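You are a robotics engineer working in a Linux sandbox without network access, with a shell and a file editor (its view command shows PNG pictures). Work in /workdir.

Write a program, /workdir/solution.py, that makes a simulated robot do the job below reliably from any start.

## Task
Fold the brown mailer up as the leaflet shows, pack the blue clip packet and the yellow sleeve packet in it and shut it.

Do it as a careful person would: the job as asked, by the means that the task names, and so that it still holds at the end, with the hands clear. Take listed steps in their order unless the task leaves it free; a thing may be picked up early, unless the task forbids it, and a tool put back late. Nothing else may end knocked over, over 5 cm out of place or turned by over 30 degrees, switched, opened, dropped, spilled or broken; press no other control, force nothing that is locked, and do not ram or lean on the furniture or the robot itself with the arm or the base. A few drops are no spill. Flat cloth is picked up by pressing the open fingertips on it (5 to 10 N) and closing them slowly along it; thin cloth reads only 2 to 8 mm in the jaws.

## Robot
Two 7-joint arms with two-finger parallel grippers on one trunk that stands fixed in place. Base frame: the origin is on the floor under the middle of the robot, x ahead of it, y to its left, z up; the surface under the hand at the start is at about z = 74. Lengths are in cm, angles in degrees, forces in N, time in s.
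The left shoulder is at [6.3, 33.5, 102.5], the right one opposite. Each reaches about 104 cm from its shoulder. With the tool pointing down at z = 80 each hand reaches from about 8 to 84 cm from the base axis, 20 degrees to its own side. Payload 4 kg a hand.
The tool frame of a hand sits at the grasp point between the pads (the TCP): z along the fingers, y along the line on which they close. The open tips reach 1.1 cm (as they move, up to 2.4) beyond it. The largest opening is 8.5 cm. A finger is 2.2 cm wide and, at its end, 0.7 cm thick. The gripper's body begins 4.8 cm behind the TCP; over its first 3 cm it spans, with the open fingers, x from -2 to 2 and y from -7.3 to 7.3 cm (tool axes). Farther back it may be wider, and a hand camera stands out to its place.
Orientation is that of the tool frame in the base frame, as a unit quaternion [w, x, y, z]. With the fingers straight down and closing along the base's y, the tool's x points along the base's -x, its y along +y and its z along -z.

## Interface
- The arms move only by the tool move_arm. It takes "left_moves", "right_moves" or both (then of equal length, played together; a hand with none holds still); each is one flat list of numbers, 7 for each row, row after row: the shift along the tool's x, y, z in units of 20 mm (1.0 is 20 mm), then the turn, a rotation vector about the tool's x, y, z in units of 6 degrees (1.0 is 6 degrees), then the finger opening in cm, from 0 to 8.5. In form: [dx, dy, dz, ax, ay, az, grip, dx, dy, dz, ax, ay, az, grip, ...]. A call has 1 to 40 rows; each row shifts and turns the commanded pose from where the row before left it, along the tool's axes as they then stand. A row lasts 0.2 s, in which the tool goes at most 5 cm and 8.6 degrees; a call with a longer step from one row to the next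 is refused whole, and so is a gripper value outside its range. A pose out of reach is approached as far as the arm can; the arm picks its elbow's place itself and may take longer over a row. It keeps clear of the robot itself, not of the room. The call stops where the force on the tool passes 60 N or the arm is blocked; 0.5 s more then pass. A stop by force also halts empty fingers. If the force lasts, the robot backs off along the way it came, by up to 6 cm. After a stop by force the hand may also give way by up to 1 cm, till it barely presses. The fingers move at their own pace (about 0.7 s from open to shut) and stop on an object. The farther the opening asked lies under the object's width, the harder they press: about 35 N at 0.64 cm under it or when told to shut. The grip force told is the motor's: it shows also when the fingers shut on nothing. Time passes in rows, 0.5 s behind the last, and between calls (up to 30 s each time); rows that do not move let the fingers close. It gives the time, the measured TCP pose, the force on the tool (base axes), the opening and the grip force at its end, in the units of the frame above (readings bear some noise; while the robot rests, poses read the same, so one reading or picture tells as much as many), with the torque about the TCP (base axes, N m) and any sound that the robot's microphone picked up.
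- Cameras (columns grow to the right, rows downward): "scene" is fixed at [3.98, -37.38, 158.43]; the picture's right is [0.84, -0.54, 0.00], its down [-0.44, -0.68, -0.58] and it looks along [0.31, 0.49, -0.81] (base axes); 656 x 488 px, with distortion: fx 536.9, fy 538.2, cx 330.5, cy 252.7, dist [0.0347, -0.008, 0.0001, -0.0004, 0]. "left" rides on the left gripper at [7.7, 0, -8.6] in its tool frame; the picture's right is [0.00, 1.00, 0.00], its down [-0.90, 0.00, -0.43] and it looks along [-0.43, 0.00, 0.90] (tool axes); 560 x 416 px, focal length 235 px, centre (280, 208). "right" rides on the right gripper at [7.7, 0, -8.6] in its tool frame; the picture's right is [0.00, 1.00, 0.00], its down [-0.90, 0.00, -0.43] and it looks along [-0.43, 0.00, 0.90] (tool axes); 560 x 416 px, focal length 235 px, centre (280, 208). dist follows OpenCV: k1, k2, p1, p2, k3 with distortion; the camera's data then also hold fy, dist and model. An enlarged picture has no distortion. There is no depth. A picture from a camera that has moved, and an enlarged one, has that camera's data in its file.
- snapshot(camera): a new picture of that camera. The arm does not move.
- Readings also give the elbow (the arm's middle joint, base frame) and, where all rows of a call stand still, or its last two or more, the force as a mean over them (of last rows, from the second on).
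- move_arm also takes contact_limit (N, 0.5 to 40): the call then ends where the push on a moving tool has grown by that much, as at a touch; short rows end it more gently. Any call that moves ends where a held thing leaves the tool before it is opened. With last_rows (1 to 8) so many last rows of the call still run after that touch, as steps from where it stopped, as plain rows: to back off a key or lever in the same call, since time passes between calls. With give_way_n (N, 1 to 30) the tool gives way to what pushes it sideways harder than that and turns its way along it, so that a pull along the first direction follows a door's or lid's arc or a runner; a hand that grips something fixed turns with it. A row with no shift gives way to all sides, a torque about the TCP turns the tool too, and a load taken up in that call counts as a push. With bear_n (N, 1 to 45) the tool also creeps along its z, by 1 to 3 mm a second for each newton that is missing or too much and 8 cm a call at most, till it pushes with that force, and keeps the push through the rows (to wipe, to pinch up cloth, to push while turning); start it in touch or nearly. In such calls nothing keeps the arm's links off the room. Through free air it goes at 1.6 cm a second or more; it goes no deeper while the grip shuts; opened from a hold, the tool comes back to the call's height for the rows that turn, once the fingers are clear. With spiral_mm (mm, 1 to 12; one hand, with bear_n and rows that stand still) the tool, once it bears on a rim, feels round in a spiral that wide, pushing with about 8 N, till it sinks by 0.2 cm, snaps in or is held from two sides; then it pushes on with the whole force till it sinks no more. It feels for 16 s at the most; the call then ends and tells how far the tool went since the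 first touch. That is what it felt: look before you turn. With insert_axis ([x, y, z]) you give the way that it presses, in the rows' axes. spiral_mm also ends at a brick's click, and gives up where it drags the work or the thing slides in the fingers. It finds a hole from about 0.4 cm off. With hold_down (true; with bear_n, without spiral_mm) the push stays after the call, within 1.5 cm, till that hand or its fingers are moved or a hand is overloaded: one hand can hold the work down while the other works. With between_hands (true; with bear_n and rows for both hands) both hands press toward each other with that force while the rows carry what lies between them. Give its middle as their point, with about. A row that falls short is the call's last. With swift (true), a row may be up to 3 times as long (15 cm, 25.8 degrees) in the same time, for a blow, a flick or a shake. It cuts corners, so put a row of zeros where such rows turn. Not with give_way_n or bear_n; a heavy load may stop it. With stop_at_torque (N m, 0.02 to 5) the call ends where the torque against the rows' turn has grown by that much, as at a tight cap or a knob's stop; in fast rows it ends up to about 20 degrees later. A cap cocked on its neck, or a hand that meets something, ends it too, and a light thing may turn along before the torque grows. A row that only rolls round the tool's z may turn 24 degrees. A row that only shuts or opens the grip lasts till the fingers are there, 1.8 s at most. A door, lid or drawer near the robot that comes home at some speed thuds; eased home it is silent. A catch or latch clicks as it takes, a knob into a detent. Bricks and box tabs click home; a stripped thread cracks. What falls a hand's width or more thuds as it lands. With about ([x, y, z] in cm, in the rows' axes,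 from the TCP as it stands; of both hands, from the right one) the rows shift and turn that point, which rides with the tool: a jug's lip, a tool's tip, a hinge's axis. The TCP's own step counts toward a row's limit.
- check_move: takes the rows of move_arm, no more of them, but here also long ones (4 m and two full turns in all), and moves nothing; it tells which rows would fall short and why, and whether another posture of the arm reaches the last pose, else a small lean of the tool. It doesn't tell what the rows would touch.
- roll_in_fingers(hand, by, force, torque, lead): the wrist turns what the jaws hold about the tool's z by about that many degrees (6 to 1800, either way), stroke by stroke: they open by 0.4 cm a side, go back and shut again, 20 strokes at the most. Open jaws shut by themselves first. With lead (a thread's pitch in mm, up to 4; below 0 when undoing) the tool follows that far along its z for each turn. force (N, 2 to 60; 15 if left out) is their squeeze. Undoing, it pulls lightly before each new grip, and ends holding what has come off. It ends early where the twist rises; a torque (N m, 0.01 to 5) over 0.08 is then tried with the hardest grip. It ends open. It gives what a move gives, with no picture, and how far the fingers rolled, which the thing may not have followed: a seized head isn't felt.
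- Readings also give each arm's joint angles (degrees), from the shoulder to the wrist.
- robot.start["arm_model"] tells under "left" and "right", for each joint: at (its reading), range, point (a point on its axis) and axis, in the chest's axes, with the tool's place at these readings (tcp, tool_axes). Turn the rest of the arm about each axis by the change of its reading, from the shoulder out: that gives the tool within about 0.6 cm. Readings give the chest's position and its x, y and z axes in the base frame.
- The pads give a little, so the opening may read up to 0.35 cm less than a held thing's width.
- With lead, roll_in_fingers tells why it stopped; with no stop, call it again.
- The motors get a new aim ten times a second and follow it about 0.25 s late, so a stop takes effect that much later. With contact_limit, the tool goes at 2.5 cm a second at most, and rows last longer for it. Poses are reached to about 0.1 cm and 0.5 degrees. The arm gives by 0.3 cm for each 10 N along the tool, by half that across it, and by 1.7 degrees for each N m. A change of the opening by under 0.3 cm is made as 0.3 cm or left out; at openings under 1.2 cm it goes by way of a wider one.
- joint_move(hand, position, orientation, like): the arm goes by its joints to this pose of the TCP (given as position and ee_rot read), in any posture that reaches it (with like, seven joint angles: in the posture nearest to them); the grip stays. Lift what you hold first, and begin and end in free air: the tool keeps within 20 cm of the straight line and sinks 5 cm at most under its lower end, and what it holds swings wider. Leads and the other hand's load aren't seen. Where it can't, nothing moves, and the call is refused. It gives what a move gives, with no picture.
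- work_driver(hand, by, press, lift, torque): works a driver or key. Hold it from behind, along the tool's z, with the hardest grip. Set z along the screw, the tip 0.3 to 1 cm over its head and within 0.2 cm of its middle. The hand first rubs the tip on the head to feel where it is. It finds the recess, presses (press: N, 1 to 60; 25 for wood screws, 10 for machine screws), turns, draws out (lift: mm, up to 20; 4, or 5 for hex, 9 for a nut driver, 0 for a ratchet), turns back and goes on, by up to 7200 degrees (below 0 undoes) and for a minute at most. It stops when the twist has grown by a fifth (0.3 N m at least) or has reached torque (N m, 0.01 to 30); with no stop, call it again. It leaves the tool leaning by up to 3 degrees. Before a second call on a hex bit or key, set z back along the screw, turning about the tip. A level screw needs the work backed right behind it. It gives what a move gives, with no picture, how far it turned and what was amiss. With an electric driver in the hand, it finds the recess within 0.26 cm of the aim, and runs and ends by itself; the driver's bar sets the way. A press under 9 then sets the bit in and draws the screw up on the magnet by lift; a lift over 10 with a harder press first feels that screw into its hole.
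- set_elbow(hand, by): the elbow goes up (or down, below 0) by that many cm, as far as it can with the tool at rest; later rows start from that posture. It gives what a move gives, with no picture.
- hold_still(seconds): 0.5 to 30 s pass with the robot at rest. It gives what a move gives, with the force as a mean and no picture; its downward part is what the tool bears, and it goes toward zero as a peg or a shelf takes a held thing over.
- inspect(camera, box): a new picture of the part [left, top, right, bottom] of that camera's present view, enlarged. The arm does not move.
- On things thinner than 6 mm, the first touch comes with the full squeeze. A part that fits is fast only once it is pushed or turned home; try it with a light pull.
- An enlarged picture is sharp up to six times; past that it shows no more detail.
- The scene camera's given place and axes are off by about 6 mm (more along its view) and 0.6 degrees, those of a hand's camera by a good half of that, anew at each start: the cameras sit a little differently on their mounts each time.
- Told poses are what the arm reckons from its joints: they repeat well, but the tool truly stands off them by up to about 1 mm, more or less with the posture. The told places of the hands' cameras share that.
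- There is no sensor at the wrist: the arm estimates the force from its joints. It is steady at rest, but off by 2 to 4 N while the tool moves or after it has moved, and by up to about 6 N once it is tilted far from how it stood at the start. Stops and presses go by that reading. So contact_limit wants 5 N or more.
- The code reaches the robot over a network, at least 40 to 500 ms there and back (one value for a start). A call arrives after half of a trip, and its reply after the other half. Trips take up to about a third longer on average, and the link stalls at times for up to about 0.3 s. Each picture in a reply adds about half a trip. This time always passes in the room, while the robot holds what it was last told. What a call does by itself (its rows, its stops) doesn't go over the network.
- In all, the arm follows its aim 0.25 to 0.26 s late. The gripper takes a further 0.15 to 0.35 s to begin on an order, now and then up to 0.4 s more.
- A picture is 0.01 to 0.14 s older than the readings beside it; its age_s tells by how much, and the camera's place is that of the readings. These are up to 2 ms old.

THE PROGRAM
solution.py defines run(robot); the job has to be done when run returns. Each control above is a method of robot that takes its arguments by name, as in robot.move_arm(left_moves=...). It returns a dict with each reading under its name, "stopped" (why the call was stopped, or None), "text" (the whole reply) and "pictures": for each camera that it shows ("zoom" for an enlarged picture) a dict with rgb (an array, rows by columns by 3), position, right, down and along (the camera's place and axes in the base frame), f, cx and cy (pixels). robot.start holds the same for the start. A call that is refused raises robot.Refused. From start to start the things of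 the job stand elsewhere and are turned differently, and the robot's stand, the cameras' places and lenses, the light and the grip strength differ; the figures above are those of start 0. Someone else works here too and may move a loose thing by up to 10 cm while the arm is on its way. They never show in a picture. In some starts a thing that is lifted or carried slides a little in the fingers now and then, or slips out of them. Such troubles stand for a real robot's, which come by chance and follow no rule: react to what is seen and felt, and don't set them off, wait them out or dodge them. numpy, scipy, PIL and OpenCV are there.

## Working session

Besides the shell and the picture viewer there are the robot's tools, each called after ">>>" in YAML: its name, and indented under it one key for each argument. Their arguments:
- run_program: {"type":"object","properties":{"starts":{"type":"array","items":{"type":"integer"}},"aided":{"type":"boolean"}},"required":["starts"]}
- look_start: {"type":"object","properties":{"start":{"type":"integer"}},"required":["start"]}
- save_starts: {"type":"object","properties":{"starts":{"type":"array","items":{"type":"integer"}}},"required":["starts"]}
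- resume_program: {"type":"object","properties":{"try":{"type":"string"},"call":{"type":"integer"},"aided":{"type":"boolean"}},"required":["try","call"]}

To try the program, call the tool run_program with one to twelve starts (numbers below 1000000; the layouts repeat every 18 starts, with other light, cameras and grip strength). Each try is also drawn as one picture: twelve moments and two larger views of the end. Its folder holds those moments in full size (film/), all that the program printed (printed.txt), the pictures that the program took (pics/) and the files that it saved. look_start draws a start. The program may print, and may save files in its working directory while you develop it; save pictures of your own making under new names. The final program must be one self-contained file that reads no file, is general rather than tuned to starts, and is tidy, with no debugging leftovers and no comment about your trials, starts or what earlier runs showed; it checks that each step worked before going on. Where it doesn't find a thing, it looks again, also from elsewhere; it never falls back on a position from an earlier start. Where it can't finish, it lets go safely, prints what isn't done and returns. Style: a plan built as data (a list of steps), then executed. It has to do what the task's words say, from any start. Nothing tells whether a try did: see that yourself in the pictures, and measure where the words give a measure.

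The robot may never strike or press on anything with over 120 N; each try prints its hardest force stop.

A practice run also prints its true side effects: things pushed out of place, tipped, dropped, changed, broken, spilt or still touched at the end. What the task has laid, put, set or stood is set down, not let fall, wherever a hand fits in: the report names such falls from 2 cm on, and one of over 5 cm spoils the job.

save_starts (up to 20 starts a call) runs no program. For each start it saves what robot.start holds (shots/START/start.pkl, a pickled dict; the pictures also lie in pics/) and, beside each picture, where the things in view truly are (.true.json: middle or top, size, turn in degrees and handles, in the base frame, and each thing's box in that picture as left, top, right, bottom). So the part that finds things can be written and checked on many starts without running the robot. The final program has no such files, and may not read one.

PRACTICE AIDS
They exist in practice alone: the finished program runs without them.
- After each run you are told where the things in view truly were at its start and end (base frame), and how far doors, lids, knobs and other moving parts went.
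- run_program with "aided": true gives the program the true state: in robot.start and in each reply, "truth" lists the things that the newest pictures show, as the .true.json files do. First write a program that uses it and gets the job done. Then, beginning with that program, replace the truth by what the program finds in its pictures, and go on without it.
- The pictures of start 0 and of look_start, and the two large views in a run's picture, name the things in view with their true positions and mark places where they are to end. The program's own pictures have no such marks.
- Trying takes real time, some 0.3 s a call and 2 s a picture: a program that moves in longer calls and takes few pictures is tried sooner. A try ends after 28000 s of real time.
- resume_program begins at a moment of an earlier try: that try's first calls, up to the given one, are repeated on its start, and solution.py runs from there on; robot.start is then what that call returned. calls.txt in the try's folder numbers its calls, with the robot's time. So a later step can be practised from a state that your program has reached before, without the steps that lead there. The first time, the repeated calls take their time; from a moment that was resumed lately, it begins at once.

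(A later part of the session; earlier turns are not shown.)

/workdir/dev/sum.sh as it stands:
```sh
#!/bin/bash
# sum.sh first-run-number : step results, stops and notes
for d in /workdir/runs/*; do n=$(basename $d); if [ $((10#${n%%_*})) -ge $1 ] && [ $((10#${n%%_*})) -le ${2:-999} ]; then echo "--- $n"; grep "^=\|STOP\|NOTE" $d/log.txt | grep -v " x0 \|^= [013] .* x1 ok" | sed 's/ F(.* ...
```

>>> run_program:
  starts: [17,4,7,11]
  aided: true

```text
start 17: the program ran to its end; ended at 521 s after 261 calls; force stops 0; side effects: none; picture: runs/058_start17/film.png
truly, at the start (base frame, cm): brown mailer middle [32.4, 18.3, 74.1], turned -119.0 degrees; blue clip packet middle [39.9, -20.6, 76.2], turned 78.0 degrees; brown mailer inside top [32.7, 18.1, 74.3], turned -119.0 degrees; yellow sleeve packet middle [48.7, -22.5, 76.2], turned 78.0 degrees; brown mailer left back ear middle [44.6, 23.8, 74.1], turned to 0.0 degrees (shut 90.0, open 0.0); brown mailer left lid wing middle [51.2, 19.0, 74.1], turned to 0.0 degrees (shut 90.0, open 0.0); brown mailer left wall top middle [39.8, 31.4, 74.1], turned to -0.0 degrees (shut 90.0, open 0.0); brown mailer left outer wall middle [38.2, 28.6, 74.1], turned to -0.0 degrees (shut 90.0, open 0.0); brown mailer left inner wall middle [41.3, 34.2, 74.1], turned to -0.0 degrees (shut 90.0, open 0.0); brown mailer back wall middle [39.5, 14.3, 74.1], turned to -0.0 degrees (shut 90.0, open 0.0); brown mailer lid middle [46.4, 10.4, 74.1], turned to -0.0 degrees (shut 90.0, open 0.0); spares work board middle [45.3, -21.8, 74.7], turned 78.0 degrees; brown mailer left front ear middle [30.7, 31.5, 74.1], turned to -0.0 degrees (shut 90.0, open 0.0); brown mailer tuck flap middle [53.0, 6.7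, 74.1], turned to -0.0 degrees (shut 90.0, open 0.0); mailer leaflet middle [74.6, -2.6, 87.3], turned -93.0 degrees; brown mailer front wall middle [25.4, 22.2, 74.1], turned to 0.0 degrees (shut 90.0, open 0.0)
truly, at the end (base frame, cm): brown mailer middle [43.6, 18.5, 74.1], turned -83.0 degrees; blue clip packet middle [39.9, -20.6, 76.2], turned 78.0 degrees; brown mailer inside top [44.0, 18.5, 74.3], turned -83.0 degrees; yellow sleeve packet middle [48.7, -22.5, 76.2], turned 78.0 degrees; brown mailer right lid wing middle [53.3, 9.7, 83.9], turned to 0.1 degrees (shut 90.0, open 0.0); brown mailer left lid wing middle [50.7, 29.1, 84.3], turned to 14.0 degrees (shut 90.0, open 0.0); brown mailer left inner wall middle [42.3, 29.3, 80.0], turned to 62.0 degrees (shut 90.0, open 0.0); brown mailer left wall top middle [42.0, 31.8, 78.3], turned to 49.5 degrees (shut 90.0, open 0.0); brown mailer tuck flap middle [56.9, 20.0, 89.8], turned to 0.6 degrees (shut 90.0, open 0.0); brown mailer left front ear middle [39.6, 26.3, 77.0], turned to 96.7 degrees (shut 90.0, open 0.0); brown mailer left outer wall middle [42.3, 29.5, 76.0], turned to 39.4 degrees (shut 90.0, open 0.0); brown mailer left back ear middle [45.7, 27.0, 77.1], turned to 96.9 degrees (shut 90.0, open 0.0); brown mailer lid middle [52.2, 19.5, 83.9], turned to -35.4 degrees (shut 90.0, open 0.0); brown mailer right back ear middle [47.6, 10.5, 77.1], turned to 93.0 degrees (shut 90.0, open 0.0); brown mailer right front ear middle [41.6, 9.9, 77.0], turned to 96.4 degrees (shut 90.0, open 0.0); brown mailer right inner wall middle [45.7, 0.3, 74.2], turned to -0.1 degrees (shut 90.0, open 0.0)
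truly, parts that move: brown mailer left back ear turns from 90 (shut) to 0 (open) degrees: 0 at the start, -69.6 to 165.2 on the way, 96.9 at the end; brown mailer left lid wing turns from 90 (shut) to 0 (open) degrees: 0 at the start, 0 to 34.5 on the way, 14 at the end; brown mailer left wall top turns from 90 (shut) to 0 (open) degrees: -0 at the start, -0.2 to 95.1 on the way, 49.5 at the end; brown mailer left outer wall turns from 90 (shut) to 0 (open) degrees: -0 at the start, -0 to 92.9 on the way, 39.4 at the end; brown mailer left inner wall turns from 90 (shut) to 0 (open) degrees: -0 at the start, -0.1 to 121.1 on the way, 62 at the end; brown mailer back wall turns from 90 (shut) to 0 (open) degrees: -0 at the start, -0 to 158.4 on the way, 86.5 at the end; brown mailer lid turns from 90 (shut) to 0 (open) degrees: -0 at the start, -72.4 to 8.4 on the way, -35.4 at the end; brown mailer left front ear turns from 90 (shut) to 0 (open) degrees: -0 at the start, -75.9 to 164.8 on the way, 96.7 at the end
Not done: roll the left side in; roll the right side in; make room for the lid; fold the left wing; fold the flap; fold the right wing; pack the blue packet; pack the yellow packet; shut the lid

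start 4: the program ran to its end; ended at 764 s after 349 calls; force stops 0; side effects: sleeve packet was dropped, not set down; yellow sleeve packet was let fall 7 cm into its place; picture: runs/058_start4/film.png
truly, at the start (base frame, cm): brown mailer middle [40.5, 23.0, 74.1], turned -54.0 degrees; blue clip packet middle [48.4, -16.5, 76.2], turned 6.0 degrees; brown mailer inside top [40.9, 23.3, 74.3], turned -54.0 degrees; yellow sleeve packet middle [49.2, -25.4, 76.2], turned 6.0 degrees; brown mailer lid middle [53.5, 32.5, 74.1], turned to -0.0 degrees (shut 90.0, open 0.0); brown mailer left lid wing middle [47.7, 40.5, 74.1], turned to 0.0 degrees (shut 90.0, open 0.0); brown mailer tuck flap middle [59.6, 37.0, 74.1], turned to -0.0 degrees (shut 90.0, open 0.0); brown mailer back wall middle [47.1, 27.8, 74.1], turned to -0.0 degrees (shut 90.0, open 0.0); brown mailer left back ear middle [40.6, 36.4, 74.1], turned to 0.0 degrees (shut 90.0, open 0.0); brown mailer right lid wing middle [59.3, 24.6, 74.1], turned to 0.0 degrees (shut 90.0, open 0.0); brown mailer right back ear middle [53.3, 19.1, 74.1], turned to 0.0 degrees (shut 90.0, open 0.0); brown mailer left outer wall middle [33.6, 32.6, 74.1], turned to -0.0 degrees (shut 90.0, open 0.0); brown mailer left wall top middle [31.6, 35.2, 74.1], turned to -0.0 degrees (shut 90.0, open 0.0); brown mailer left inner wall middle [29.7, 37.8, 74.1], turned to -0.0 degrees (shut 90.0, open 0.0); spares work board middle [48.9, -21.9, 74.7], turned 6.0 degrees; brown mailer right outer wall middle [47.5, 13.5, 74.1], turned to -0.0 degrees (shut 90.0, open 0.0)
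truly, at the end (base frame, cm): brown mailer middle [41.6, 37.3, 74.1], turned -61.0 degrees; blue clip packet middle [43.1, 32.9, 75.1], turned 29.0 degrees; brown mailer inside top [42.0, 37.5, 74.3], turned -61.0 degrees; yellow sleeve packet middle [46.8, 24.1, 74.8], turned 39.0 degrees; brown mailer right lid wing middle [48.9, 32.8, 85.4], turned to 96.9 degrees (shut 90.0, open 0.0); brown mailer right wall top middle [45.8, 29.8, 80.0], turned to 93.8 degrees (shut 90.0, open 0.0); brown mailer tuck flap middle [46.8, 40.1, 91.9], turned to 48.6 degrees (shut 90.0, open 0.0); brown mailer right outer wall middle [46.0, 29.6, 77.1], turned to 89.6 degrees (shut 90.0, open 0.0); brown mailer right front ear middle [43.3, 28.4, 77.0], turned to 89.7 degrees (shut 90.0, open 0.0); brown mailer right inner wall middle [45.6, 30.2, 77.1], turned to 85.5 degrees (shut 90.0, open 0.0); brown mailer lid middle [47.1, 40.3, 84.9], turned to -13.3 degrees (shut 90.0, open 0.0); brown mailer front wall middle [37.1, 34.8, 77.1], turned to 89.8 degrees (shut 90.0, open 0.0); brown mailer left lid wing middle [41.7, 45.7, 85.4], turned to 99.5 degrees (shut 90.0, open 0.0); brown mailer back wall middle [46.1, 39.8, 77.1], turned to 90.2 degrees (shut 90.0, open 0.0); brown mailer left wall top middle [37.5, 44.7, 80.0], turned to 94.2 degrees (shut 90.0, open 0.0); brown mailer left inner wall middle [37.7, 44.4, 77.1], turned to 85.0 degrees (shut 90.0, open 0.0)
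truly, parts that move: brown mailer lid turns from 90 (shut) to 0 (open) degrees: -0 at the start, -73.9 to 7.7 on the way, -13.3 at the end; brown mailer left lid wing turns from 90 (shut) to 0 (open) degrees: 0 at the start, 0 to 168.9 on the way, 99.5 at the end; brown mailer tuck flap turns from 90 (shut) to 0 (open) degrees: -0 at the start, -0 to 103.7 on the way, 48.6 at the end; brown mailer back wall turns from 90 (shut) to 0 (open) degrees: -0 at the start, -0 to 159.7 on the way, 90.2 at the end; brown mailer left back ear turns from 90 (shut) to 0 (open) degrees: 0 at the start, -73.6 to 167.2 on the way, 90 at the end; brown mailer right lid wing turns from 90 (shut) to 0 (open) degrees: 0 at the start, 0 to 166.3 on the way, 96.9 at the end; brown mailer right back ear turns from 90 (shut) to 0 (open) degrees: 0 at the start, -73.7 to 161.2 on the way, 89.6 at the end; brown mailer left outer wall turns from 90 (shut) to 0 (open) degrees: -0 at the start, -0 to 90.6 on the way, 89.6 at the end
Could not pack the yellow packet this time: the right hand stopped: it fell short
While drawing back: the right hand stopped: it fell short
Could not pack the yellow packet this time: the right hand stopped: it fell short
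While drawing back: the right hand stopped: it fell short
Could not pack the yellow packet this time: the right hand stopped: it fell short
While drawing back: the right hand stopped: it fell short
While drawing back: the right hand stopped: it fell short
Not done: pack the yellow packet; shut the lid

start 7: the program ran to its end; ended at 67 s after 38 calls; force stops 0; side effects: none; picture: runs/058_start7/film.png
truly, at the start (base frame, cm): brown mailer middle [58.8, 17.3, 74.1], turned -118.0 degrees; blue clip packet middle [68.1, -14.1, 76.2], turned -30.0 degrees; brown mailer inside top [59.1, 17.1, 74.3], turned -118.0 degrees; yellow sleeve packet middle [63.6, -21.8, 76.2], turned -30.0 degrees; brown mailer left front ear middle [56.9, 30.5, 74.1], turned to -0.0 degrees (shut 90.0, open 0.0); brown mailer left outer wall middle [64.4, 27.7, 74.1], turned to -0.0 degrees (shut 90.0, open 0.0); brown mailer left wall top middle [65.9, 30.6, 74.1], turned to -0.0 degrees (shut 90.0, open 0.0); brown mailer front wall middle [51.7, 21.1, 74.1], turned to 0.0 degrees (shut 90.0, open 0.0); brown mailer left inner wall middle [67.4, 33.4, 74.1], turned to -0.0 degrees (shut 90.0, open 0.0); spares work board middle [65.4, -18.8, 74.7], turned -30.0 degrees; brown mailer left back ear middle [70.9, 23.0, 74.1], turned to 0.0 degrees (shut 90.0, open 0.0); brown mailer back wall middle [65.9, 13.4, 74.1], turned to -0.0 degrees (shut 90.0, open 0.0); brown mailer right front ear middle [46.7, 11.6, 74.1], turned to -0.0 degrees (shut 90.0, open 0.0); brown mailer right inner wall middle [50.1, 1.2, 74.1], turned to -0.0 degrees (shut 90.0, open 0.0); brown mailer right outer wall middle [53.2, 6.9, 74.1], turned to -0.0 degrees (shut 90.0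, open 0.0); brown mailer left lid wing middle [77.6, 18.3, 74.1], turned to 0.0 degrees (shut 90.0, open 0.0)
truly, at the end (base frame, cm): brown mailer middle [58.7, 18.2, 74.2], turned -75.0 degrees; blue clip packet middle [68.1, -14.1, 76.2], turned -30.0 degrees; brown mailer inside top [59.1, 18.3, 74.3], turned -75.0 degrees; yellow sleeve packet middle [63.6, -21.8, 76.2], turned -30.0 degrees; brown mailer left inner wall middle [54.0, 35.9, 74.2], turned to -0.0 degrees (shut 90.0, open 0.0); brown mailer left wall top middle [54.8, 32.8, 74.2], turned to -0.0 degrees (shut 90.0, open 0.0); brown mailer left outer wall middle [55.6, 29.6, 74.2], turned to 0.0 degrees (shut 90.0, open 0.0); brown mailer left front ear middle [48.2, 26.6, 74.2], turned to 0.1 degrees (shut 90.0, open 0.0); brown mailer right inner wall middle [63.4, 0.6, 74.2], turned to 0.2 degrees (shut 90.0, open 0.0); brown mailer right wall top middle [62.6, 3.7, 74.2], turned to -0.2 degrees (shut 90.0, open 0.0); brown mailer left back ear middle [63.6, 30.7, 74.2], turned to 0.0 degrees (shut 90.0, open 0.0); brown mailer right outer wall middle [61.7, 6.8, 74.2], turned to 0.0 degrees (shut 90.0, open 0.0); brown mailer right front ear middle [53.8, 5.8, 74.2], turned to 0.0 degrees (shut 90.0, open 0.0); brown mailer right back ear middle [69.2, 9.9, 74.2], turned to 0.1 degrees (shut 90.0, open 0.0); brown mailer front wall middle [50.9, 16.2, 74.2], turned to 0.0 degrees (shut 90.0, open 0.0); brown mailer left lid wing middle [71.7, 31.9, 74.2], turned to 0.0 degrees (shut 90.0, open 0.0)
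truly, parts that move: brown mailer left front ear turns from 90 (shut) to 0 (open) degrees: -0 at the start, -0 to 0.1 on the way, 0.1 at the end; brown mailer left outer wall turns from 90 (shut) to 0 (open) degrees: -0 at the start, -0 to -0 on the way, 0 at the end; brown mailer left wall top turns from 90 (shut) to 0 (open) degrees: -0 at the start, -0 to -0 on the way, -0 at the end; brown mailer front wall turns from 90 (shut) to 0 (open) degrees: 0 at the start, 0 to 0.1 on the way, 0 at the end; brown mailer left inner wall turns from 90 (shut) to 0 (open) degrees: -0 at the start, -0 to -0 on the way, -0 at the end; brown mailer left back ear turns from 90 (shut) to 0 (open) degrees: 0 at the start, 0 to 0 on the way, 0 at the end; brown mailer back wall turns from 90 (shut) to 0 (open) degrees: -0 at the start, -0 to -0 on the way, 0 at the end; brown mailer right front ear turns from 90 (shut) to 0 (open) degrees: -0 at the start, -0 to -0 on the way, 0 at the end
Not done: lay the blank straight; adjust the cameras; raise the front wall; raise the back wall; make room for the sides; fold the left ears in; fold the right ears in; set the walls upright; roll the left side in; roll the right side in; make room for the lid; fold the left wing; fold the flap; fold the right wing; pack the blue packet; pack the yellow packet; shut the lid

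start 11: the program ran to its end; ended at 262 s after 121 calls; force stops 0; side effects: none; picture: runs/058_start11/film.png
truly, at the start (base frame, cm): brown mailer middle [47.0, 21.4, 74.1], turned -93.0 degrees; blue clip packet middle [58.3, -5.3, 76.2], turned -61.0 degrees; brown mailer inside top [47.4, 21.3, 74.3], turned -93.0 degrees; yellow sleeve packet middle [50.5, -9.6, 76.2], turned -61.0 degrees; brown mailer left wall top middle [47.9, 36.4, 74.1], turned to -0.0 degrees (shut 90.0, open 0.0); brown mailer left inner wall middle [48.1, 39.6, 74.1], turned to -0.0 degrees (shut 90.0, open 0.0); brown mailer left outer wall middle [47.7, 33.1, 74.1], turned to -0.0 degrees (shut 90.0, open 0.0); brown mailer left back ear middle [55.6, 31.6, 74.1], turned to 0.0 degrees (shut 90.0, open 0.0); brown mailer left front ear middle [39.7, 32.5, 74.1], turned to -0.0 degrees (shut 90.0, open 0.0); brown mailer left lid wing middle [63.6, 30.2, 74.1], turned to 0.0 degrees (shut 90.0, open 0.0); brown mailer back wall middle [55.1, 20.9, 74.1], turned to -0.0 degrees (shut 90.0, open 0.0); spares work board middle [53.5, -7.9, 74.7], turned -61.0 degrees; brown mailer front wall middle [38.9, 21.8, 74.1], turned to 0.0 degrees (shut 90.0, open 0.0); brown mailer lid middle [63.0, 20.4, 74.1], turned to -0.0 degrees (shut 90.0, open 0.0); brown mailer right inner wall middle [45.9, 3.1, 74.1], turned to -0.0 degrees (shut 90.0, open 0.0); brown mailer tuck flap middle [70.6, 20.0, 74.1], turned to -0.0 degrees (shut 90.0, open 0.0)
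truly, at the end (base frame, cm): brown mailer middle [49.9, 26.1, 74.1], turned -81.0 degrees; blue clip packet middle [58.3, -5.3, 76.2], turned -61.0 degrees; brown mailer inside top [50.3, 26.1, 74.3], turned -81.0 degrees; yellow sleeve packet middle [50.5, -9.6, 76.2], turned -61.0 degrees; brown mailer left front ear middle [41.6, 35.2, 76.8], turned to -36.5 degrees (shut 90.0, open 0.0); brown mailer left inner wall middle [47.1, 44.1, 74.2], turned to -0.0 degrees (shut 90.0, open 0.0); brown mailer left wall top middle [47.6, 41.0, 74.2], turned to -0.0 degrees (shut 90.0, open 0.0); brown mailer left outer wall middle [48.1, 37.7, 74.2], turned to 0.1 degrees (shut 90.0, open 0.0); brown mailer right front ear middle [44.7, 14.9, 76.8], turned to -36.5 degrees (shut 90.0, open 0.0); brown mailer right inner wall middle [52.6, 8.0, 74.2], turned to 0.1 degrees (shut 90.0, open 0.0); brown mailer right wall top middle [52.2, 11.2, 74.2], turned to -0.2 degrees (shut 90.0, open 0.0); brown mailer right outer wall middle [51.7, 14.4, 74.2], turned to 0.2 degrees (shut 90.0, open 0.0); brown mailer left back ear middle [56.1, 37.9, 74.2], turned to 0.3 degrees (shut 90.0, open 0.0); brown mailer right back ear middle [59.4, 16.6, 74.2], turned to 0.1 degrees (shut 90.0, open 0.0); brown mailer front wall middle [44.5, 25.2, 77.0], turned to 83.0 degrees (shut 90.0, open 0.0); spares work board middle [53.5, -7.9, 74.7], turned -61.0 degrees
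truly, parts that move: brown mailer left wall top turns from 90 (shut) to 0 (open) degrees: -0 at the start, -0 to -0 on the way, -0 at the end; brown mailer left inner wall turns from 90 (shut) to 0 (open) degrees: -0 at the start, -0 to -0 on the way, -0 at the end; brown mailer left outer wall turns from 90 (shut) to 0 (open) degrees: -0 at the start, -0 to 0.5 on the way, 0.1 at the end; brown mailer left back ear turns from 90 (shut) to 0 (open) degrees: 0 at the start, 0 to 0.3 on the way, 0.3 at the end; brown mailer left front ear turns from 90 (shut) to 0 (open) degrees: -0 at the start, -74.5 to -0 on the way, -36.5 at the end; brown mailer left lid wing turns from 90 (shut) to 0 (open) degrees: 0 at the start, 0 to 116.2 on the way, 65.7 at the end; brown mailer back wall turns from 90 (shut) to 0 (open) degrees: -0 at the start, -0 to 1.8 on the way, 0 at the end; brown mailer front wall turns from 90 (shut) to 0 (open) degrees: 0 at the start, 0 to 160.1 on the way, 83 at the end
Not done: raise the back wall; make room for the sides; fold the left ears in; fold the right ears in; set the walls upright; roll the left side in; roll the right side in; make room for the lid; fold the left wing; fold the flap; fold the right wing; pack the blue packet; pack the yellow packet; shut the lid
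```

```bash
cd /workdir; dev/sum.sh 58 | grep -v "left the tool"
```

```text
--- 058_start11
= 2 lay the blank straight @11 x1 ok t33 (48.4,25.2,11.7) 
= 4 raise the front wall @33 x1 ok t99 (48.6,25.3,11.5) FR=89 lfe=-37 rfe=-37
112 move t248 l25 (12.18,17.16,16.63) NOTE left hand : row 25 (row 25: joint 6 at its end (1 is at the shoulder); short by 0.6 cm and 0.0 degrees)
= 5 raise the back wall @54 x3 FAILED t258 (49.9,26.1,8.6) FR=83 LI=-30 lfe=-36 rfe=-36
--- 058_start17
= 2 lay the blank straight @11 x2 ok t52 (34.6,12.7,-0.2) 
= 4 raise the front wall @44 x1 ok t119 (35.0,12.6,0.1) FR=88 lfe=-37 rfe=-37
= 5 raise the back wall @65 x1 ok t168 (35.2,12.1,-6.4) FR=79 BA=87 LI=-33 lfe=-35 lbe=-37 lw=14 rfe=-37 rbe=-37
= 6 make room for the sides @87 x1 ok t186 (43.1,17.8,5.9) FR=88 BA=83 LI=-34 lfe=-35 lbe=-37 lw=14 rfe=-36 rbe=-37
= 7 fold the left ears in @95 x1 ok t231 (43.2,17.9,5.8) FR=79 BA=80 LI=-34 lfe=97 lbe=97 lw=14 rfe=-35 rbe=-36
= 8 fold the right ears in @113 x1 ok t276 (43.2,17.9,5.7) FR=77 BA=71 LI=-34 lfe=97 lbe=97 lw=14 rfe=97 rbe=93
= 9 set the walls upright @131 x1 ok t309 (43.1,18.1,5.5) FR=77 BA=80 LI=-35 lfe=97 lbe=97 lw=14 rfe=97 rbe=93
= 10 roll the left side in @149 x3 FAILED t519 (43.6,18.5,6.7) FR=88 BA=87 LI=-35 lfe=97 lbe=97 lw=14 lo=39 lt=50 li=62 rfe=96 rbe=93
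--- 058_start4
= 4 raise the front wall @28 x1 ok t96 (41.0,23.2,36.4) FR=90 lfe=-38 rfe=-38
= 5 raise the back wall @49 x3 ok t255 (43.0,24.1,27.8) FR=80 BA=87 LI=-34 lfe=-37 lbe=-39 lw=13 rfe=-37 rbe=-39
= 6 make room for the sides @115 x1 ok t272 (42.2,24.0,5.9) FR=89 BA=83 LI=-35 lfe=-37 lbe=-39 lw=13 rfe=-37 rbe=-39
= 7 fold the left ears in @123 x1 ok t319 (42.3,24.0,5.7) FR=79 BA=80 LI=-35 lfe=97 lbe=98 lw=13 rfe=-37 rbe=-39
= 8 fold the right ears in @141 x1 ok t368 (42.3,24.0,5.8) FR=78 BA=75 LI=-35 lfe=97 lbe=98 lw=13 rfe=96 rbe=95
= 9 set the walls upright @159 x1 ok t400 (42.2,24.0,5.2) FR=90 BA=89 LI=-35 lfe=96 lbe=98 lw=13 rfe=96 rbe=95
201 move t453 l1 (-0.03,8.32,6.54) NOTE heard: click
= 10 roll the left side in @175 x1 ok t470 (42.5,24.1,5.3) FR=90 BA=89 LI=-35 lfe=89 lbe=90 lw=12 lo=90 lt=94 li=85 rfe=96 rbe=93
237 move t526 r6 (0.11,-8.24,6.08) NOTE heard: click
= 11 roll the right side in @210 x1 ok t536 (42.7,24.2,5.1) FR=90 BA=89 LI=-36 lfe=89 lbe=89 lw=12 lo=90 lt=94 li=85 rfe=90 rbe=89 ro=90 rt=94 ri=86
= 13 fold the left wing @244 x1 ok t572 (42.7,24.2,5.1) FR=90 BA=90 LI=-38 lfe=89 lbe=89 lw=100 lo=90 lt=94 li=85 rfe=90 rbe=89 ro=90 rt=93 ri=86
= 14 fold the flap @256 x1 ok t606 (42.8,24.2,5.2) FR=90 BA=91 LI=-37 FL=53 lfe=90 lbe=90 lw=100 lo=90 lt=94 li=85 rfe=90 rbe=89 ro=90 rt=93 ri=87
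= 15 fold the right wing @272 x2 ok t688 (43.0,24.2,4.1) FR=90 BA=91 LI=-12 FL=49 lfe=90 lbe=90 lw=100 lo=90 lt=94 li=85 rfe=90 rbe=89 rw=99 ro=90 rt=92 ri=87
311 move t706 r3 (0.63,0.46,2.42) STOP stopped in row 3 (right hand): the force on the tool changed by as much as was asked; the commanded pose now l
= 16 pack the blue packet @303 x1 ok t712 (42.3,33.2,18.5) FR=90 BA=90 LI=-11 FL=49 lfe=90 lbe=90 lw=100 lo=90 lt=94 li=85 rfe=90 rbe=89 rw=99 ro=89 rt=94 ri=87
322 move t727 r25 (-0.34,-3.99,8.20) NOTE right hand : row 24 (row 24: joint 4 at its end (1 is at the shoulder); short by 2.0 cm and 0.0 degrees)
325 move t732 r7 (-0.47,-4.19,11.15) NOTE right hand : row 2 (row 2: joint 4 at its end (1 is at the shoulder); short by 1.1 cm and 0.0 degrees)
330 move t741 r15 (-2.87,-9.06,13.84) NOTE right hand : row 14 (row 14: joint 4 at its end (1 is at the shoulder); short by 1.5 cm and 0.0 degrees)
335 move t749 r10 (-0.68,-10.22,8.29) NOTE right hand : row 6 (row 6: joint 4 at its end (1 is at the shoulder); short by 1.7 cm and 0.0 degrees)
338 move t753 r7 (-0.91,-10.37,11.20) NOTE right hand : row 2 (row 2: joint 4 at its end (1 is at the shoulder); short by 1.1 cm and 0.0 degrees)
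341 move t756 r3 (-1.82,-9.68,12.00) NOTE right hand : row 1 (row 1: joint 4 at its end (1 is at the shoulder); short by 1.1 cm and 2.0 degrees)
344 move t760 r6 (-2.01,-9.75,14.19) NOTE right hand : row 2 (row 2: joint 4 at its end (1 is at the shoulder); short by 2.0 cm and 0.0 degrees)
= 17 pack the yellow packet @316 x3 FAILED t760 (41.6,37.3,29.3) FR=90 BA=90 LI=-13 FL=49 lfe=90 lbe=90 lw=100 lo=90 lt=94 li=85 rfe=90 rbe=90 rw=97 ro=90 rt=94 ri=86
349 move t764 r6 (-2.20,-9.92,16.03) NOTE right hand : row 2 (row 2: joint 4 at its end (1 is at the shoulder); short by 2.1 cm and 0.0 degrees)
--- 058_start7
= 2 lay the blank straight @11 x3 FAILED t64 (58.7,18.2,15.0) 
```

```bash
cd /workdir && ls -la . src dev runs | head -120
```

```text
.:
total 108
drwxr-xr-x 10 agent agent  4096 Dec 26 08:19 .
drwxr-xr-x 22 root  root   4096 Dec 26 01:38 ..
drwxr-xr-x  2 agent agent  4096 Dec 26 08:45 __pycache__
-rwxr-xr-x  1 agent agent   839 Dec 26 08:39 build.py
drwxr-xr-x  2 agent agent  4096 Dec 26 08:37 dev
-rwxr-xr-x  1 agent agent   132 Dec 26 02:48 mk.sh
drwxr-xr-x  2 agent agent  4096 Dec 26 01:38 pics
drwxr-xr-x 64 agent agent  4096 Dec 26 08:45 runs
drwxr-xr-x 20 agent agent  4096 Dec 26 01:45 shots
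-rw-r--r--  1 agent agent 51507 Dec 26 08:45 solution.py
drwxr-xr-x  2 agent agent  4096 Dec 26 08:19 src
drwxr-xr-x  3 agent agent  4096 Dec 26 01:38 start0
drwxr-xr-x  2 agent agent  4096 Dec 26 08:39 tmp

dev:
total 112
drwxr-xr-x  2 agent agent 4096 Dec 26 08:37 .
drwxr-xr-x 10 agent agent 4096 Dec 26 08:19 ..
-rw-r--r--  1 agent agent 6583 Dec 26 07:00 base.py
-rw-r--r--  1 agent agent  858 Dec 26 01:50 e1.py
-rw-r--r--  1 agent agent  979 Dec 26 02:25 e2.py
-rw-r--r--  1 agent agent  870 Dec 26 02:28 e3.py
-rw-r--r--  1 agent agent 2163 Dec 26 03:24 e4.py
-rw-r--r--  1 agent agent 1316 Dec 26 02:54 e5.py
-rw-r--r--  1 agent agent 1526 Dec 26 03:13 e6.py
-rw-r--r--  1 agent agent 1482 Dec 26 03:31 e7.py
-rw-r--r--  1 agent agent 7536 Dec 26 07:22 f1.py
-rw-r--r--  1 agent agent 3109 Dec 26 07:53 f2.py
-rw-r--r--  1 agent agent 1936 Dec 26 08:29 kin.py
-rw-r--r--  1 agent agent  915 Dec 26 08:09 m.py
-rw-r--r--  1 agent agent 2182 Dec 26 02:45 model.py
-rwxr-xr-x  1 agent agent 1111 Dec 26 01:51 mont.py
-rw-r--r--  1 agent agent 4908 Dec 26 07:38 off.py
-rw-r--r--  1 agent agent 8258 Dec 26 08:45 overlay.py
-rwxr-xr-x  1 agent agent  212 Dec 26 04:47 pr.sh
-rw-r--r--  1 agent agent 2447 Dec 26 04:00 prim.py
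-rw-r--r--  1 agent agent 1229 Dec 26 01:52 rect.py
-rwxr-xr-x  1 agent agent  393 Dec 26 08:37 sum.sh
-rw-r--r--  1 agent agent   64 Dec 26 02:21 tail.py

runs:
total 256
drwxr-xr-x 64 agent agent 4096 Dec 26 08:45 .
drwxr-xr-x 10 agent agent 4096 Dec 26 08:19 ..
drwxr-xr-x  4 agent agent 4096 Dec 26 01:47 002_start8
drwxr-xr-x  4 agent agent 4096 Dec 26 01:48 003_start8
drwxr-xr-x  4 agent agent 4096 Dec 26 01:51 004_start10
drwxr-xr-x  4 agent agent 4096 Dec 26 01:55 005_start1
drwxr-xr-x  4 agent agent 4096 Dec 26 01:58 006_start11
drwxr-xr-x  4 agent agent 4096 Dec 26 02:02 007_start11
drwxr-xr-x  4 agent agent 4096 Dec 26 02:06 008_start11
drwxr-xr-x  4 agent agent 4096 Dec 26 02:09 009_start11
drwxr-xr-x  4 agent agent 4096 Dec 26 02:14 010_start10
drwxr-xr-x  4 agent agent 4096 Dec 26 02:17 011_start10
drwxr-xr-x  4 agent agent 4096 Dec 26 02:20 012_start10
drwxr-xr-x  4 agent agent 4096 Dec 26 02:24 013_start10
drwxr-xr-x  4 agent agent 4096 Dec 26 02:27 014_start10
drwxr-xr-x  4 agent agent 4096 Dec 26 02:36 015_start10
drwxr-xr-x  4 agent agent 4096 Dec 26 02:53 016_start10
drwxr-xr-x  4 agent agent 4096 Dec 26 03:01 017_start10
drwxr-xr-x  4 agent agent 4096 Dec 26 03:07 018_start10
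drwxr-xr-x  4 agent agent 4096 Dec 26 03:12 019_start10
drwxr-xr-x  4 agent agent 4096 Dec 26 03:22 020_start10
drwxr-xr-x  4 agent agent 4096 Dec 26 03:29 021_start10
drwxr-xr-x  4 agent agent 4096 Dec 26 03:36 022_start10
drwxr-xr-x  4 agent agent 4096 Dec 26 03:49 023_start10
drwxr-xr-x  4 agent agent 4096 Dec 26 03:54 024_start10
drwxr-xr-x  4 agent agent 4096 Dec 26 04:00 025_start10
drwxr-xr-x  4 agent agent 4096 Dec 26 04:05 026_start10
drwxr-xr-x  4 agent agent 4096 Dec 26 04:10 027_start10
drwxr-xr-x  4 agent agent 4096 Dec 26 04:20 028_start10
drwxr-xr-x  4 agent agent 4096 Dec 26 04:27 029_start10
drwxr-xr-x  4 agent agent 4096 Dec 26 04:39 030_start10
drwxr-xr-x  4 agent agent 4096 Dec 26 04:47 031_start10
drwxr-xr-x  4 agent agent 4096 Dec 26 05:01 032_start10
drwxr-xr-x  4 agent agent 4096 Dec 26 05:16 033_start10
drwxr-xr-x  3 agent agent 4096 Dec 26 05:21 034_start10
drwxr-xr-x  3 agent agent 4096 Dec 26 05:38 035_start10
drwxr-xr-x  4 agent agent 4096 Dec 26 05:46 036_start10
drwxr-xr-x  4 agent agent 4096 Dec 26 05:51 037_start10
drwxr-xr-x  4 agent agent 4096 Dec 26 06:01 038_start10
drwxr-xr-x  4 agent agent 4096 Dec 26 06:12 039_start10
drwxr-xr-x  4 agent agent 4096 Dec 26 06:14 040_start10
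drwxr-xr-x  4 agent agent 4096 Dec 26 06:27 041_start10
drwxr-xr-x  4 agent agent 4096 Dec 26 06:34 042_start10
drwxr-xr-x  3 agent agent 4096 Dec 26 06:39 043_start10
drwxr-xr-x  4 agent agent 4096 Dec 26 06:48 044_start10
drwxr-xr-x  4 agent agent 4096 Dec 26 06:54 045_start10
drwxr-xr-x  4 agent agent 4096 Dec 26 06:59 046_start10
drwxr-xr-x  4 agent agent 4096 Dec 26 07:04 047_start10
drwxr-xr-x  4 agent agent 4096 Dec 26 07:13 048_start10
drwxr-xr-x  4 agent agent 4096 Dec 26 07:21 049_start10
drwxr-xr-x  4 agent agent 4096 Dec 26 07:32 050_start10
drwxr-xr-x  4 agent agent 4096 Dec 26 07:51 051_start10
drwxr-xr-x  4 agent agent 4096 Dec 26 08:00 052_start10
drwxr-xr-x  4 agent agent 4096 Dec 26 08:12 053_start17
drwxr-xr-x  4 agent agent 4096 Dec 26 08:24 054_start10
drwxr-xr-x  4 agent agent 4096 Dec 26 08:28 055_start10
drwxr-xr-x  4 agent agent 4096 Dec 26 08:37 056_start17
drwxr-xr-x  4 agent agent 4096 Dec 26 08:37 056_start4
drwxr-xr-x  4 agent agent 4096 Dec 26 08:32 056_start7
drwxr-xr-x  4 agent agent 4096 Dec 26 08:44 057_start17
drwxr-xr-x  4 agent agent 4096 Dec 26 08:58 058_start11
drwxr-xr-x  4 agent agent 4096 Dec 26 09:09 058_start17
drwxr-xr-x  4 agent agent 4096 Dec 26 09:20 058_start4
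drwxr-xr-x  4 agent agent 4096 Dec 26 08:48 058_start7

src:
total 68
drwxr-xr-x  2 agent agent  4096 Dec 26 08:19 .
drwxr-xr-x 10 agent agent  4096 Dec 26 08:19 ..
-rw-r--r--  1 agent agent  4348 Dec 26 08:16 1_geometry.py
-rw-r--r--  1 agent agent  3365 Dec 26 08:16 2_card.py
-rw-r--r--  1 agent agent  6433 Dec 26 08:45 3_hands.py
-rw-r--r--  1 agent agent   124 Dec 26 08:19 4_eyes.py
-rw-r--r--  1 agent agent  3855 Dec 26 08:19 5_place.py
-rw-r--r--  1 agent agent  4925 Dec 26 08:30 6_job.py
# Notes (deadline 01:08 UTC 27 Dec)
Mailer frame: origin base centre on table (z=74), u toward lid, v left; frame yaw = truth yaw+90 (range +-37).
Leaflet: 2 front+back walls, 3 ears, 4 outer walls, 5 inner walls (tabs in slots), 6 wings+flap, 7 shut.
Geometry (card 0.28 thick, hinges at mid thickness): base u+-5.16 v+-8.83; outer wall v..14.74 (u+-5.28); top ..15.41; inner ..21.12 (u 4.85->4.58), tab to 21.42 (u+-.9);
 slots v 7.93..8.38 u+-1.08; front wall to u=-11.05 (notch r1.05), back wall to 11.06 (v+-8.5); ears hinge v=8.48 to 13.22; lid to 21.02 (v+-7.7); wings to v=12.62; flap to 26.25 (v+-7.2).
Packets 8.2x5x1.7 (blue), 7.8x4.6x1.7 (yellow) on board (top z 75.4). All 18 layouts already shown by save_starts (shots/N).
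Physics: crease rest (from above) 32->10 66->31 83->41 104->53 128->67, with 15 s dwell 76 (~0.55*max+6), friction band +-6 deg; ears bind on outer walls beyond 135 (143:12N,155:16N). All mu ~0.38. Front wall moment ~0.25 Nm. Table mu~0.3.
 pry() in dev/prim.py (finger A lifts to 12 deg by friction, hands over to finger B) lifts the flat front wall reliably. After hold_down: lift, then re-sync cmd (offset 1.6 cm).
```

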